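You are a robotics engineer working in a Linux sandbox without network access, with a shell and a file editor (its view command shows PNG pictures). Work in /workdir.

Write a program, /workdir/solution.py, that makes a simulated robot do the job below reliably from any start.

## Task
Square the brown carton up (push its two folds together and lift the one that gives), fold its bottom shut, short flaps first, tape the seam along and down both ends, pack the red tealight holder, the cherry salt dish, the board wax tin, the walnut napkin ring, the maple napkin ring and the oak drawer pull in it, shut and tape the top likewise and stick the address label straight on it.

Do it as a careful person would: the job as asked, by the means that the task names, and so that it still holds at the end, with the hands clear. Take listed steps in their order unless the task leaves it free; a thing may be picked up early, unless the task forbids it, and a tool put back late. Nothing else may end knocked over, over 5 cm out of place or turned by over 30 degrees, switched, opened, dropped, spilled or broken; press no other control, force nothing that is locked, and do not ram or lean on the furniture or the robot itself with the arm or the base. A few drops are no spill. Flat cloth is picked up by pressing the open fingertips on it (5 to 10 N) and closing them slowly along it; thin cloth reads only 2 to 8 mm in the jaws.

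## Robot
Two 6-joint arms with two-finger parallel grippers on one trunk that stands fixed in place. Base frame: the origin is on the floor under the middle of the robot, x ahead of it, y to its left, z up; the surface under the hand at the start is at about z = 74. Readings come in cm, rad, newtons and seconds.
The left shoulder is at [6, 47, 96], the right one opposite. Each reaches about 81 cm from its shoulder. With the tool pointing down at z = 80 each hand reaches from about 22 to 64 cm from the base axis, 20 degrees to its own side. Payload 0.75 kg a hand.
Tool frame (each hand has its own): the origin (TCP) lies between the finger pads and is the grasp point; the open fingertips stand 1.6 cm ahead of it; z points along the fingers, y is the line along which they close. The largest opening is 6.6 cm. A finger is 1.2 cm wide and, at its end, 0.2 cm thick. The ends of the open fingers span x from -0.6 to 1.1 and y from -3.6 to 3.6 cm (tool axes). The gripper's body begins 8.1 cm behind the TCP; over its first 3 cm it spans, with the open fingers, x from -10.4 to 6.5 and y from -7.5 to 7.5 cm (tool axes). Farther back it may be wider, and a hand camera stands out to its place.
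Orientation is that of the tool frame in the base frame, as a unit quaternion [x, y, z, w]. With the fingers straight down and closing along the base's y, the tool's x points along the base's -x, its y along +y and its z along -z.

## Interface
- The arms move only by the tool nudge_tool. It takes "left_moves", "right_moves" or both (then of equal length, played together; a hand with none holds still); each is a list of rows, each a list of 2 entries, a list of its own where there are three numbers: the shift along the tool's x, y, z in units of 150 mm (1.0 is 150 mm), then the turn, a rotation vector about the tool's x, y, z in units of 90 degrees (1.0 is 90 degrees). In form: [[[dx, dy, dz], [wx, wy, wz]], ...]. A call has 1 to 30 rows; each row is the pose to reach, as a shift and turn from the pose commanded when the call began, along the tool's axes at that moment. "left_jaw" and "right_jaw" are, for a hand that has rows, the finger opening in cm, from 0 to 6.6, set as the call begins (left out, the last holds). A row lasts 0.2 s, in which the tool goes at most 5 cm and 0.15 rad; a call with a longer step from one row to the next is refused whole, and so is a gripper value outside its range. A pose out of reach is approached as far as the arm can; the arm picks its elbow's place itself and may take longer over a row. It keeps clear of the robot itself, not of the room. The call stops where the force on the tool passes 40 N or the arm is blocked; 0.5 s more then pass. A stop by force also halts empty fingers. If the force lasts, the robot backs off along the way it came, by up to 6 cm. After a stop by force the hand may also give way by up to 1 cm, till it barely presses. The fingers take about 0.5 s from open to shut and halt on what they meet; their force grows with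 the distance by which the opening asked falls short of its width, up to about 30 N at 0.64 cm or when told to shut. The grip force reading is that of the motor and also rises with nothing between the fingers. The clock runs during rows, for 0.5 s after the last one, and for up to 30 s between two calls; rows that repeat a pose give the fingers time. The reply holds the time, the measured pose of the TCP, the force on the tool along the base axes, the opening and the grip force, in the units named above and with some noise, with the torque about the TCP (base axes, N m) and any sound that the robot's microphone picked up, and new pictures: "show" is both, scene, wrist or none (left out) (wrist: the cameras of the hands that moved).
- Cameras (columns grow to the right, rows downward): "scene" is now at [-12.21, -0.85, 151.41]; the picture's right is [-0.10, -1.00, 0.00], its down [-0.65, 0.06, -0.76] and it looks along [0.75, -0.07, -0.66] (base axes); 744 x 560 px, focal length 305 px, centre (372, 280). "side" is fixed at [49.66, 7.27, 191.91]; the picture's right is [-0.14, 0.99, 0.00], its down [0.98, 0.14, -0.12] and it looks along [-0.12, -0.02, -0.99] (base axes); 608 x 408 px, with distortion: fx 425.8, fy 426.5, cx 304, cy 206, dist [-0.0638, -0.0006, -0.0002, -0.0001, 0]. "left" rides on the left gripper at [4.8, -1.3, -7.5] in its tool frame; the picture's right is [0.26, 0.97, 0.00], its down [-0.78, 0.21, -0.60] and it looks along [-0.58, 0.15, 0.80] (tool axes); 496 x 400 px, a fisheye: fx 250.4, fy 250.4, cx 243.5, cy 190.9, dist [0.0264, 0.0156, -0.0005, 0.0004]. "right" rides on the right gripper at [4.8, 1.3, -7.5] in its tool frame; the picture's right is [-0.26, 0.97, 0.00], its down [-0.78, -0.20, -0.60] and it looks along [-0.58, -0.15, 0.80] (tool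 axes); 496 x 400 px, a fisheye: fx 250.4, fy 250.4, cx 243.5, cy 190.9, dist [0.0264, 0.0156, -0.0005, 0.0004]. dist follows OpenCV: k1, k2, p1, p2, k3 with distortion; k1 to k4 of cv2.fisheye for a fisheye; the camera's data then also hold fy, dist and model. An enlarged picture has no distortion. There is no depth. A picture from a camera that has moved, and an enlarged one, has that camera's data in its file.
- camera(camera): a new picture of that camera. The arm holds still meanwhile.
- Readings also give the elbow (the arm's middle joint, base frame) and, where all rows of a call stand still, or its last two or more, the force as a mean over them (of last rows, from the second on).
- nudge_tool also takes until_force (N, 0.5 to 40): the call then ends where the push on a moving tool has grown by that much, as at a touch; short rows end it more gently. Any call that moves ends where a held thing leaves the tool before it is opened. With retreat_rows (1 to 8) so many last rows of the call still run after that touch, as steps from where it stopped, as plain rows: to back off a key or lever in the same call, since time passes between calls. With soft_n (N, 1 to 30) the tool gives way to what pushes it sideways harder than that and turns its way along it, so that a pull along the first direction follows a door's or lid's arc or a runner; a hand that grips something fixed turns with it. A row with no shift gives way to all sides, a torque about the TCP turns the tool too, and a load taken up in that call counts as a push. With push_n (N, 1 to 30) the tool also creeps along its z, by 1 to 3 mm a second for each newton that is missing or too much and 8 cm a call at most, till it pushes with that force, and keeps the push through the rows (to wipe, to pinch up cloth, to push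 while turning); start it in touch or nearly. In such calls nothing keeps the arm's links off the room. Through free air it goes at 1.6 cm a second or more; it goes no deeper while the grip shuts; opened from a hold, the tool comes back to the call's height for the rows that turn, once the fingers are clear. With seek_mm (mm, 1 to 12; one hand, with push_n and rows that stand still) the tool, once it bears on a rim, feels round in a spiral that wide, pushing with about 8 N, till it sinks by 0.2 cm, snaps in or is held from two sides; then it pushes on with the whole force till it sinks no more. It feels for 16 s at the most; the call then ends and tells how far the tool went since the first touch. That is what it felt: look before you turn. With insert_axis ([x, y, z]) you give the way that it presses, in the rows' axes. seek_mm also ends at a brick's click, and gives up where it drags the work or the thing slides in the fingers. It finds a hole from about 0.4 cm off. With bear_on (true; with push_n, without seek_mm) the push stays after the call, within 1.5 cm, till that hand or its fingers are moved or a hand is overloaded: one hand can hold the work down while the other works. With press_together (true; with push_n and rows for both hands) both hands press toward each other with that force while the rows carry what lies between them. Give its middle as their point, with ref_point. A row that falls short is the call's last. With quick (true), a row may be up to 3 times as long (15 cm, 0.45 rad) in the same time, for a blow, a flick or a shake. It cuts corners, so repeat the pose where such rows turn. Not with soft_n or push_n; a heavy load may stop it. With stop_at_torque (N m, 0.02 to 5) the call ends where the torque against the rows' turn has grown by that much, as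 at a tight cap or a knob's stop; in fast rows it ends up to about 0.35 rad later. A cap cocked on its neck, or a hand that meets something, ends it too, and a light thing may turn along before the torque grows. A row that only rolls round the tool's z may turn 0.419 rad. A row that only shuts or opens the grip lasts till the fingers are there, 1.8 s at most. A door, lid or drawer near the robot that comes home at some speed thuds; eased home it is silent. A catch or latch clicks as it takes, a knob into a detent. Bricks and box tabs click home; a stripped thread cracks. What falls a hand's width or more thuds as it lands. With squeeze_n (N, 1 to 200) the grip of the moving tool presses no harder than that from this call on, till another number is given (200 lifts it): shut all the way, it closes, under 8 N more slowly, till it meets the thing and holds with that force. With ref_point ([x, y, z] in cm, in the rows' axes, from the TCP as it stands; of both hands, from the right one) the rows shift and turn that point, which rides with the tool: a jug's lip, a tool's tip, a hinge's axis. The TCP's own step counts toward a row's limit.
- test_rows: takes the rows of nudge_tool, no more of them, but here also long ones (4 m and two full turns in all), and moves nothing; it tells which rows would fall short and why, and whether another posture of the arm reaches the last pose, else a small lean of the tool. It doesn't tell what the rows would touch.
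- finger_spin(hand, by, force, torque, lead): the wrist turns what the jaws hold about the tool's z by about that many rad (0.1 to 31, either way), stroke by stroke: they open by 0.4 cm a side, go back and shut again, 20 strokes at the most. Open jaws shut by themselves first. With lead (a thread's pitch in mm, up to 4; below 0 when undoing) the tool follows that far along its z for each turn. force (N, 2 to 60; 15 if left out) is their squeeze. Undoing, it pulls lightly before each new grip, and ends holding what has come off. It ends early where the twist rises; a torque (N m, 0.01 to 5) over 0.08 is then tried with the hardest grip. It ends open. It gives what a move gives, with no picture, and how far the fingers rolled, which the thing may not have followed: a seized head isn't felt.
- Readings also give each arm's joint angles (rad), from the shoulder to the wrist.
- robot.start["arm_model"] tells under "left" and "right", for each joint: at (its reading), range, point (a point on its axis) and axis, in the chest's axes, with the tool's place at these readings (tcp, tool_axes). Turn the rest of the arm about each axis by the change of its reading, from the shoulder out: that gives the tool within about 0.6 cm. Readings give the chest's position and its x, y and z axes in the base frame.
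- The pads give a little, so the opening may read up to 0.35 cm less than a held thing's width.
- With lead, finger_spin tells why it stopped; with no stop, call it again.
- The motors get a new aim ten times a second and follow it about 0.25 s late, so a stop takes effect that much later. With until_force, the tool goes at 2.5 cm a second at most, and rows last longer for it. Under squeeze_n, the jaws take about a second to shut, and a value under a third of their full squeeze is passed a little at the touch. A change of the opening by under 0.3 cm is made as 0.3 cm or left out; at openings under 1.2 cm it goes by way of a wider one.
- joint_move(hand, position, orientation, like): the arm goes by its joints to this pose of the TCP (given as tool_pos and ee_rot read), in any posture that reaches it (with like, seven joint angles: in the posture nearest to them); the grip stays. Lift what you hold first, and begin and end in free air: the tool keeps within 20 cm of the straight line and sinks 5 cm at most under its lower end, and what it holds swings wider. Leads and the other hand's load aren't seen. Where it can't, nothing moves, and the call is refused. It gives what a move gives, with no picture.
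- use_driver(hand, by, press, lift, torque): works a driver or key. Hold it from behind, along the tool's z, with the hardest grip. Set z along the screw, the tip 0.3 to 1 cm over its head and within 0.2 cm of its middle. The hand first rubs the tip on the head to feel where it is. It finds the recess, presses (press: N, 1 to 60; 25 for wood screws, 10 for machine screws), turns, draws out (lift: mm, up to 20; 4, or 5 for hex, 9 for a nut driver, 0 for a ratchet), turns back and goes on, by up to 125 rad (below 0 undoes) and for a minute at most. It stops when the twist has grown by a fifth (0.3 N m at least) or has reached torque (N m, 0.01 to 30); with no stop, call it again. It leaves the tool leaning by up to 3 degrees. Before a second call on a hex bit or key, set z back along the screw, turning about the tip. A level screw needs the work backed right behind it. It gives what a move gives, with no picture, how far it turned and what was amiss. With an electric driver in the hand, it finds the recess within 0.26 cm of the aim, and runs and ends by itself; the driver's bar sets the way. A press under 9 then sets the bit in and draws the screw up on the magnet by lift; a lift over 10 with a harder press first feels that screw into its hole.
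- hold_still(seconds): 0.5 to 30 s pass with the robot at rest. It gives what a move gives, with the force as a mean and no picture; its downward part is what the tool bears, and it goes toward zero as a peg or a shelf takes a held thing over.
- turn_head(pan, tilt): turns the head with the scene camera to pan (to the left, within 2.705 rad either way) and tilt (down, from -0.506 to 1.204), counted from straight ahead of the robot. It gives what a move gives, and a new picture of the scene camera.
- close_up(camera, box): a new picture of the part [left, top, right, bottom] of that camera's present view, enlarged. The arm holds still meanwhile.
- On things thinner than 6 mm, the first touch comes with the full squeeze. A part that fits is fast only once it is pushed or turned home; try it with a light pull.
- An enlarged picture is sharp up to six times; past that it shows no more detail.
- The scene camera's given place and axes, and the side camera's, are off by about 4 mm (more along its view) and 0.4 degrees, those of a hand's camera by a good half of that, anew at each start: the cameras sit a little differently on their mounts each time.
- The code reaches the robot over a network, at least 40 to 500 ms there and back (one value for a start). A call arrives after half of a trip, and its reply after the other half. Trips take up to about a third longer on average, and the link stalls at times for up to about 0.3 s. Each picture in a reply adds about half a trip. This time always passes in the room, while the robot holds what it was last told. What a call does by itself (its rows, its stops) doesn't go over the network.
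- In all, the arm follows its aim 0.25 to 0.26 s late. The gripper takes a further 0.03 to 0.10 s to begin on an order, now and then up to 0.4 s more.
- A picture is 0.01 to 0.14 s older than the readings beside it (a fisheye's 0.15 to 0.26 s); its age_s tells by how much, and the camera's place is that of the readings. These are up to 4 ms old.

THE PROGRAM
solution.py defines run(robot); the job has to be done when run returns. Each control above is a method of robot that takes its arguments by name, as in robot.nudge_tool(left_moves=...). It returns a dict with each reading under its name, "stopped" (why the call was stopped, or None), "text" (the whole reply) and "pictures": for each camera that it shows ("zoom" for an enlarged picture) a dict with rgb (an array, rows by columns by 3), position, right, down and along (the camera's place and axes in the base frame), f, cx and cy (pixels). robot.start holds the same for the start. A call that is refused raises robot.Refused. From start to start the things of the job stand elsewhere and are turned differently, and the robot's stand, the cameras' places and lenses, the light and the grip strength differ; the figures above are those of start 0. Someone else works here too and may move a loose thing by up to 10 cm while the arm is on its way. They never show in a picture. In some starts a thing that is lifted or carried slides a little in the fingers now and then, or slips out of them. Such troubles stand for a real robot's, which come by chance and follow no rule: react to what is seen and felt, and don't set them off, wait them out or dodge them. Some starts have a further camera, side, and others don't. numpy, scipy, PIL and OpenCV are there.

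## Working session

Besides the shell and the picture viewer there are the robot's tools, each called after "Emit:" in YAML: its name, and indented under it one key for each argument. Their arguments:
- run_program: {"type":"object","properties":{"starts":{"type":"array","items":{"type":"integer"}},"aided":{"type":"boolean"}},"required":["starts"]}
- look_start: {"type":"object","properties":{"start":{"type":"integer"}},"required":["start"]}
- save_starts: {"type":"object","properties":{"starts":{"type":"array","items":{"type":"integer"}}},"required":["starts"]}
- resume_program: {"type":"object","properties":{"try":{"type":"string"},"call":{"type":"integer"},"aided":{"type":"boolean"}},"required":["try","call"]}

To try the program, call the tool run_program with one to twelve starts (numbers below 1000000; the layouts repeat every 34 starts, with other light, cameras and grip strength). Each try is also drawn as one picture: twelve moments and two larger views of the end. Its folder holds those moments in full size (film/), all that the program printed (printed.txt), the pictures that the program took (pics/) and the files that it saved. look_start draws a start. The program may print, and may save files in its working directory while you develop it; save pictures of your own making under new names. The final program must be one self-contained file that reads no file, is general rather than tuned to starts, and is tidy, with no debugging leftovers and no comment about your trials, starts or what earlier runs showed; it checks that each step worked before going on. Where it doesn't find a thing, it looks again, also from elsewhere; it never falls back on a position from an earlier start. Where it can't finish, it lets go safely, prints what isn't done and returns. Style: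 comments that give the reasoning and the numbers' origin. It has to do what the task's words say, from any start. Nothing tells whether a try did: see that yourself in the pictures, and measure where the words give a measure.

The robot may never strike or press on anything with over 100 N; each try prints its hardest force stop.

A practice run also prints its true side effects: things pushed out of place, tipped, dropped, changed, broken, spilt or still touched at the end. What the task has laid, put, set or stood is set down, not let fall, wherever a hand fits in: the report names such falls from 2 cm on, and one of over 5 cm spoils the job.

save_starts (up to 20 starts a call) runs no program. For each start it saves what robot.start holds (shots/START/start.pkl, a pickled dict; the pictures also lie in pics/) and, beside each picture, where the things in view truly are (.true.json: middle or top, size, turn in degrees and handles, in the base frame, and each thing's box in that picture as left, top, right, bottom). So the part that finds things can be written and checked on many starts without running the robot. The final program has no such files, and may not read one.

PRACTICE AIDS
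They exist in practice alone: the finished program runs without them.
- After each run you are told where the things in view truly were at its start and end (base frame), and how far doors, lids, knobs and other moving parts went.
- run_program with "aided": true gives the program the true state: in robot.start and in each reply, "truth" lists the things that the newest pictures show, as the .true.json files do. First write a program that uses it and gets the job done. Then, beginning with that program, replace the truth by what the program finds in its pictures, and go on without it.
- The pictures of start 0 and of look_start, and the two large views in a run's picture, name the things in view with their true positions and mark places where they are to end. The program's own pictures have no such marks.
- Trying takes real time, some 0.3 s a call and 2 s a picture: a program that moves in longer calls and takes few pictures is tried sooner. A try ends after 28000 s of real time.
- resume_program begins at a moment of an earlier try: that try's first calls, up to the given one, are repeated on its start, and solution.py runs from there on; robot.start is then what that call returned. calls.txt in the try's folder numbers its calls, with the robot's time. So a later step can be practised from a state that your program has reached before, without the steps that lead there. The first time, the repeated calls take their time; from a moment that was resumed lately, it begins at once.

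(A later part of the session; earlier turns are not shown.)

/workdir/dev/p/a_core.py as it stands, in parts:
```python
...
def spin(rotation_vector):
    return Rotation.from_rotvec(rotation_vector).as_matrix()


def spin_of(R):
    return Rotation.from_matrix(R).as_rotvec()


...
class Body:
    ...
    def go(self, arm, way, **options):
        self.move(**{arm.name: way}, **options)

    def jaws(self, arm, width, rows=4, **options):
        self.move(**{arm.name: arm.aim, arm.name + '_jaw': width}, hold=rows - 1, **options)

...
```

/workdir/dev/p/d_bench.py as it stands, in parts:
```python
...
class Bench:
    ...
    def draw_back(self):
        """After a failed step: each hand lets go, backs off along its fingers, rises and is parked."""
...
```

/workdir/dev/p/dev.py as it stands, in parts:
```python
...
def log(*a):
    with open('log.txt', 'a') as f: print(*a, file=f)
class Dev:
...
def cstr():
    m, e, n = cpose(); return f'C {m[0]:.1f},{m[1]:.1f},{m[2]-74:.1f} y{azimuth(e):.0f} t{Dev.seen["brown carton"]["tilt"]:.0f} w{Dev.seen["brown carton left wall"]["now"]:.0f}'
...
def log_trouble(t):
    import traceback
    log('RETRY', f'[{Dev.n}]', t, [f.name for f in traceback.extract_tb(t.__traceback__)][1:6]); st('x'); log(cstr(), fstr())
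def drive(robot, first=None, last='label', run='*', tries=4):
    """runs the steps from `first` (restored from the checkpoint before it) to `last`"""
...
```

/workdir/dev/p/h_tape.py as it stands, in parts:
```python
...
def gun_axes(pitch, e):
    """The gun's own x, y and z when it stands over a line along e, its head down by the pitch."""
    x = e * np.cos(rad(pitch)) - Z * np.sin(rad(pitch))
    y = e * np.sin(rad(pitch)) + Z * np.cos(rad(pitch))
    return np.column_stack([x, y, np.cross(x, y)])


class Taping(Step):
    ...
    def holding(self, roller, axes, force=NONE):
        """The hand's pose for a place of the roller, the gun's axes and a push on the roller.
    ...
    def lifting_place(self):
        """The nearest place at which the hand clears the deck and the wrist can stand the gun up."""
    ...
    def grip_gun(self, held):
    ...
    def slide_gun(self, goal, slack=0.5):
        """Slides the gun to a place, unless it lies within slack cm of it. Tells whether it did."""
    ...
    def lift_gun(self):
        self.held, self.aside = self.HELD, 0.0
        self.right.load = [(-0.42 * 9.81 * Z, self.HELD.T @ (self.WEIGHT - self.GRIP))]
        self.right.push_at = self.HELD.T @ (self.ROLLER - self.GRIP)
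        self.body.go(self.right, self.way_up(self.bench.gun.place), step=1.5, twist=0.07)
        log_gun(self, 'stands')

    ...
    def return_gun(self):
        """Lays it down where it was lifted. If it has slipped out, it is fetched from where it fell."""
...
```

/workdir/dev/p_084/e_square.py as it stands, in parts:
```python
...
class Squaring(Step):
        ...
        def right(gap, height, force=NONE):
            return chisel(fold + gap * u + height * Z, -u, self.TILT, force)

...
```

```bash
cd /workdir; cat dev/mock4.py
```

```text
"""kinematic dry run of the whole job: python3 mock4.py [layouts] ; W=x,y,yaw env forces the work place"""
from u2 import *
import traceback,re; from lay2 import allthings
FILES=sorted(f for f in os.listdir('/workdir/dev/p') if f[1]=='_' and f.endswith('.py'))
g=lib(*FILES); globals().update(g)
for k in set(re.findall(r'\b(log\w*)\(',''.join(open('/workdir/dev/p/'+f).read() for f in FILES)))-{'log1p'}: g[k]=lambda *a,**k:''
class Dev: shots=[]; seen={'red tape gun':{'centre':0}}
g['Dev']=Dev
SKIP=('hands','reach','rise','fly','run','roll','go','move','plan','shift','jaws','<listcomp>','<genexpr>','press','release','arc','posture','swing')
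def where(st): return [f.name for f in st if f.filename=='<string>' and f.name not in SKIP][-1:]
class MB(Body):
    def __init__(s):
        s.left,s.right=s.arms=Arm('left',1),Arm('right',-1); s.heard=[]; s.held=5; s.rec=[]; s.tag=''; s.w={'left':6.6,'right':6.6}; s.calls=0
        for a in s.arms: a.q=a.posture(*park(a),like=np.zeros(6),bend=1); a.aim=park(a)+(NONE,); a.sent=a.chain(a.q)[:2]
    def call(s,c,**k): s.calls+=1; return dict(stopped=None,text='')
    def joints(s,a): return a.q,NONE
    def angles(s,a): return a.q
    def opening(s,a): return max(s.w[a.name],{"tape1":2.17*(a.name=='right'),"tape2":2.17*(a.name=='right'),"home":2.17,"pack":s.held,"stand":.3}.get(s.tag,0))
    def move(s,*a,**k):
        for h in s.w: s.w[h]=k.get(h+'_jaw',s.w[h])
        return Body.move(s,*a,**k)
    def plan(s,ways,*a):
        rows=Body.plan(s,ways,*a); tag=s.tag+'.'+''.join(where(traceback.extract_stack()))
        for r in rows: s.rec.append((tag,{a:(r[a][1:3] if a in r else (a.aim,a.q))+(s.w[a.name],a.torques(r[a][2])[0][1]*(r[a][3][1]<0) if a in r and a.load else 0) for a in s.arms},list(r),s.bench.carton,s.gone[:]))
        return rows
def fake(n):
    T=allthings(n); B=Bench(MB()); B.body.bench=B; B.body.gone=[]; B.front=28 if n in (1,5,8,9) or n>11 else 23.5; B.back=72
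    pl=lambda k,off=vec(0,0,0),d=0:np.r_[(vec(*T[k]['centre'])+about_z(rad(T[k]['yaw']))@off)[:2],T[k]['yaw']+d]
    for w in B.goods: w.place=pl(w.name) if w.name in T else vec(99,99,0)
    B.board.place=pl('order board') if 'order board' in T else np.r_[np.mean([w.place[:2] for w in B.goods if w.place[0]<99],axis=0),T['red tealight holder']['yaw']+90]
    B.label.place=pl('address label',d=90); B.gun.place=pl('red tape gun',vec(3.5,.9,0)) if 'red tape gun' in T else vec(B.label.place[0]-6,B.label.place[1]+20,0)
    if os.path.exists(f'/workdir/dev/fronts/{n}'):
        d=eval(open(f'/workdir/dev/fronts/{n}').read()); B.front,B.back=d['front'],d['back']
        for t in [B.gun,B.board,B.label]+B.goods: t.place=vec(*d[t.name])
    B.carton=Carton(list(pl('brown carton',8*X))+FLAT); B.spot=B.spot_ware=B.hand_view=lambda *a,**k:None; B.see_carton=lambda *a,**k:Edges(None)
    B.all=B.goods[:]; return B
Squaring.feel_table=lambda s:(s.reach(s.fold_poses(s.carton,(.6,1.8),10),left_jaw=0,right_jaw=0),s.hands([s.fold_poses(s.carton,(.6,1.8),.3)]),1)
Squaring.squeeze=lambda s,h:(s.hands([s.fold_poses(s.carton,(0,0),.3)]),1)
_pick=Packing.pick
def pick(s,ware,*a): s.body.held=np.ptp(ware.solid[:,0]); s.body.gone.append(ware); return _pick(s,ware,*a)
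Packing.pick=pick
class Edges:
    view=None
    def __init__(s,v): pass
g['Edges']=Edges; Thing.traced=lambda s,*a:(s.place,1); Taping.measure_gun=lambda s:None; Taping.seam_taped=Taping.end_taped=lambda *a:True; Folding.short_flaps_down=lambda s:True; Taping.slide_home=lambda s:(s.slide_gun(s.home,2),s.bench.retire(s.right)); Labelling.inspect=lambda s:0
def panel_gap(c,P):
    q=c.panels(); a,b=q[:,1]-q[:,0],q[:,3]-q[:,0]; d=P[:,None]-q[:,0]
    s=np.clip((d*a).sum(-1)/(a*a).sum(-1),0,1); t=np.clip((d*b).sum(-1)/(b*b).sum(-1),0,1)
    return np.linalg.norm(d-s[...,None]*a-t[...,None]*b,axis=-1).min()-0.17
def report(B,lim=dict(room=0.7,hands=1.4,lim=3,q5=-1,deck=1.0,table=1.0,wall=2,tau=-0.5,box=1.5)):
    out={}
    for tag,row,moved,c,gone in B.body.rec:
        P={}
        for a,((p,R,F),q,w,tau) in row.items():
            el,wr=a.chain(q)[2:4]; P[a]=np.r_[p+hand_points(w)@R.T,[el+(wr-el)*t-3*Z for t in np.linspace(0,1,8)]]
            o=out.setdefault(tag,{k:99 for k in lim})
            if a in moved:
                skip=gone+([B.gun] if tag[:4] in('tape','home') and a.name=='right' and 'flaps' not in tag else [])+([B.label] if tag=='label.take' else [])
                new=dict(room=min([t.distance(P[a]).min() for t in [B.gun,B.label]+B.all if t not in skip]+[(B.back+.5*(P[a][:,2]-74)-P[a][:,0]+99*(P[a][:,1]>25)+99*(P[a][:,1]<-30)).min()]),
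                    deck=np.maximum(P[a][:,0]-18,P[a][:,2]-83).min(),table=P[a][16:,2].min()-74,lim=deg(np.minimum(q-a.LOW,a.HIGH-q)).min(),q5=deg(abs(q[4])),wall=P[a][:,1].min()-B.label.place[1]+16,tau=11-tau,
                    box=panel_gap(c,P[a]) if ('retire' in tag or 'sw_' in tag or (tag[:4]=='pack' and (p[2]>90 or 'pick' in tag))) and tag[:5] not in('squar','stand') else 99)
                for k in new: o[k]=min(o[k],new[k])
        a,b=P.values(); o['hands']=min(o['hands'],np.linalg.norm(a[:,None]-b,axis=2).min())
    return '; '.join(t[:14]+' '+' '.join(f'{k}={v:.1f}' for k,v in o.items() if v<lim[k]) for t,o in out.items() if any(v<lim[k] for k,v in o.items()))
def dry(n,W=None,only=None):
    B=fake(n); e=''; Ws=[]
    wp=Turning.free_place
    def place(s,*u,**k): Ws.append(list(W) if W else wp(s,*u,**k)); return Ws[-1]
    Turning.free_place=place; G=[]; g['log']=lambda *a:G.append(a[2].tolist()) if a[0] in('  gun','  label at') else 0
    for tag,(_,f) in list(zip('seen square stand tape1 over shunt spread pack pack pack pack pack pack tape2 home label'.split(),Job(B).steps))[1:]:
        B.body.tag=tag
        try: f()
        except Trouble as t:
            e+=f' !{tag}.{"".join(where(traceback.extract_tb(t.__traceback__)))}: {t}'
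            for a in B.body.arms: a.q=a.posture(*park(a),like=np.zeros(6),bend=1); a.aim=park(a)+(NONE,); a.sent=a.chain(a.q)[:2]; a.load=[]
            if tag in('square','stand','over'): break
    Turning.free_place=wp
    return f'{n} {np.array(Ws).ravel().round().astype(int).tolist()} gun{G[:1]} lab{G[-1][1:]} {report(B)}{e}'.replace('. ',' ')
if __name__=='__main__':
    from multiprocessing import Pool
    with Pool(2) as p:
        for r in p.imap(dry,[int(a) for a in sys.argv[1:]] or range(34)): print(r)
```

```bash
cd /workdir/dev; sed -i "s/s.heard=\[\]; s.held=5;/s.heard=[]; s.reading={'right_grasp_force':float(os.environ.get('G',21))}; s.held=5;/" mock4.py; time OMP_NUM_THREADS=1 python3 mock4.py 2>&1 | cut -c1-260
```

```text
0 [36, -2, -34, 38, 1, -22, 36, 0, -30] gun[[0, 0, 0]] lab[-15.0, 30.0] 
1 [36, -2, -34, 38, 1, -22, 36, 0, -30] gun[[0, 0, 0]] lab[-15.0, 30.0] 
2 [36, -2, -34, 38, 1, -22, 36, 0, -30] gun[[0, 0, 0]] lab[-15.0, 40.0] 
3 [36, -2, -34, 38, 1, -22, 36, 0, -30] gun[[6, 0, -8]] lab[-15.0, 30.0] over.quarter_t room=0.4
4 [36, -2, -34, 38, 1, -22, 36, 0, -30] gun[[0, 0, 0]] lab[-15.0, 30.0] tape1.lay_gun_ wall=-0.8; tape2.lay_gun_ wall=0.2
5 [36, -2, -34, 38, 1, -22, 36, 0, -30] gun[[0, 0, 0]] lab[-15.0, 30.0] 
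6 [36, -2, -34, 38, 1, -22, 36, 0, -30] gun[[0, 0, 0]] lab[-15.0, 30.0] 
7 [36, -2, -34, 38, 1, -22, 36, 0, -30] gun[[0, 0, 0]] lab[-15.0, 30.0] 
8 [36, -2, -34, 38, 1, -22, 36, 0, -30] gun[[0, 0, 0]] lab[-15.0, 30.0] 
9 [36, -2, -34, 38, 1, -22, 36, 0, -30] gun[[0, 0, 0]] lab[-20.0, 30.0] 
10 [36, -2, -34, 38, 1, -22, 36, 0, -30] gun[[0, 0, 0]] lab[-15.0, 30.0] 
11 [36, -2, -34, 38, 1, -22, 36, 0, -30] gun[[0, 0, 0]] lab[-25.0, 30.0] 
12 [36, -2, -34, 38, 1, -22, 36, 0, -30] gun[[0, 2, -16]] lab[-20.0, 30.0] pack.pick box=1.4
13 [36, -2, -34, 38, 1, -22, 36, 0, -30] gun[[0, 0, 0]] lab[-20.0, 30.0] 
14 [36, -2, -34, 38, 1, -22, 36, 0, -30] gun[[2, 0, 0]] lab[-15.0, 30.0] tape1.lay_gun_ wall=0.1; over.quarter_t room=0.4; tape2.lay_gun_ wall=1.0
15 [36, -2, -34, 40, -3, -26, 36, 0, -30] gun[[0, 0, -24]] lab[-15.0, 30.0] pack.pick box=1.0
16 [36, -2, -34, 38, 1, -22, 36, 0, -30] gun[[6, 2, 0]] lab[-15.0, 35.0] over.quarter_t room=0.4
17 [36, -2, -34, 38, 2, -22, 36, 0, -30] gun[[0, 0, 0]] lab[-15.0, 30.0] tape1.lay_gun_ wall=1.5
18 [36, -2, -34, 38, 0, -22, 36, 0, -30] gun[[2, 0, -8]] lab[-15.0, 30.0] 
19 [36, -2, -34, 38, 1, -22, 36, 0, -30] gun[[0, 0, -8]] lab[-30.0, 30.0] 
20 [36, -2, -34, 38, 0, -22, 36, 0, -30] gun[[1, 0, -16]] lab[-15.0, 30.0] 
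21 [36, -2, -34, 36, 0, -16, 36, 0, -30] gun[[1, 0, -16]] lab[-25.0, 35.0] pack.pick box=1.2
22 [40, -2, -36, 40, 1, -24, 40, 0, -32] gun[[-2, 0, 0]] lab[-25.0, 30.0] 
23 [36, -2, -34, 38, 1, -22, 36, 0, -30] gun[[0, 0, -16]] lab[-15.0, 30.0] 
24 [36, -2, -34, 38, 1, -22, 36, 0, -30] gun[[7, 0, 0]] lab[-35.0, 30.0] over.quarter_t room=0.4; label.take deck=0.7
25 [36, -2, -34, 38, 1, -22, 36, 0, -30] gun[[2, 4, 0]] lab[-30.0, 30.0] 
26 [40, -1, -36, 40, 1, -26, 40, 0, -32] gun[[0, 0, 0]] lab[-25.0, 30.0] pack.put lim=1.5
27 [36, -2, -34, 38, 1, -22, 36, 0, -30] gun[[0, 0, 0]] lab[-15.0, 30.0] tape1.lay_gun_ wall=-0.8; tape2.lay_gun_ wall=0.2
28 [36, -2, -34, 38, 1, -22, 36, 0, -30] gun[[0, 0, -8]] lab[-25.0, 30.0] pack.pick box=1.4
29 [36, -2, -34, 36, -1, -16, 36, 0, -30] gun[[1, 0, -8]] lab[-15.0, 30.0] pack.pick box=0.4; pack.pack box=1.2
30 [36, -2, -34, 38, 1, -22, 36, 0, -30] gun[[-3, 0, 0]] lab[-15.0, 30.0] 
31 [36, -2, -34, 38, 1, -22, 36, 0, -30] gun[[0, 0, 0]] lab[-15.0, 30.0] pack.pick box=1.4
32 [36, -2, -34, 38, 1, -22, 36, 0, -30] gun[[4, 0, 0]] lab[-15.0, 30.0] tape1.lay_gun_ wall=1.7; over.quarter_t room=0.4
33 [36, -2, -34, 38, 1, -22, 36, 0, -30] gun[[0, 0, 0]] lab[-15.0, 30.0] 
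real	2m24.589s
user	4m37.536s
sys	0m1.508s
```

```bash
cd /workdir/dev/p; cat > x7.py <<'E'
def drops(bench):
    t = Taping(bench); body, right, gun, c = bench.body, bench.body.right, bench.gun, bench.carton; Dev.tag = 'drops'
    _spot = bench.spot
    def spot(thing):
        try: _spot(thing)
        finally:
            g = Dev.truth.get('red tape gun'); log('   TRUTH', g and (g['centre'], g['yaw'], g['tilt'], g['handles']))
    bench.spot = spot
    for share in (0.35, 0.8, 0.0):
        try:
            bench.spot(gun); t.slide_gun(t.lifting_place()); t.grip_gun(t.HELD); t.lift_gun()
            a = right.aim; b = t.holding(c.top + 16 * c.e - 16 * c.n + 4 * Z, gun_axes(75, c.e))
            mid = lambda s: (a[0] + (b[0] - a[0]) * s, a[1] @ spin(spin_of(a[1].T @ b[1]) * s))
            body.go(right, mid(share), step=2.5, twist=0.06)
            log('DROP', share)
            with suppress(Halted): body.go(right, mid(share + 0.15), step=1.5, twist=0.06, hold=3, right_jaw=3.2)
            body.jaws(right, 0)
            t.return_gun(); log('BACK', Dev.n, cstr())
        except Trouble as x:
            log_trouble(x); break
def run(robot):
    bench = drive(robot, last='tape1', tries=3)
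    try: drops(bench); bench.draw_back()
    except Exception:
        import traceback; log('CRASH', traceback.format_exc())
E
./mk [a-w]_*.py dev.py x7.py
```

```text
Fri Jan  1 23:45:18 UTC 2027
```

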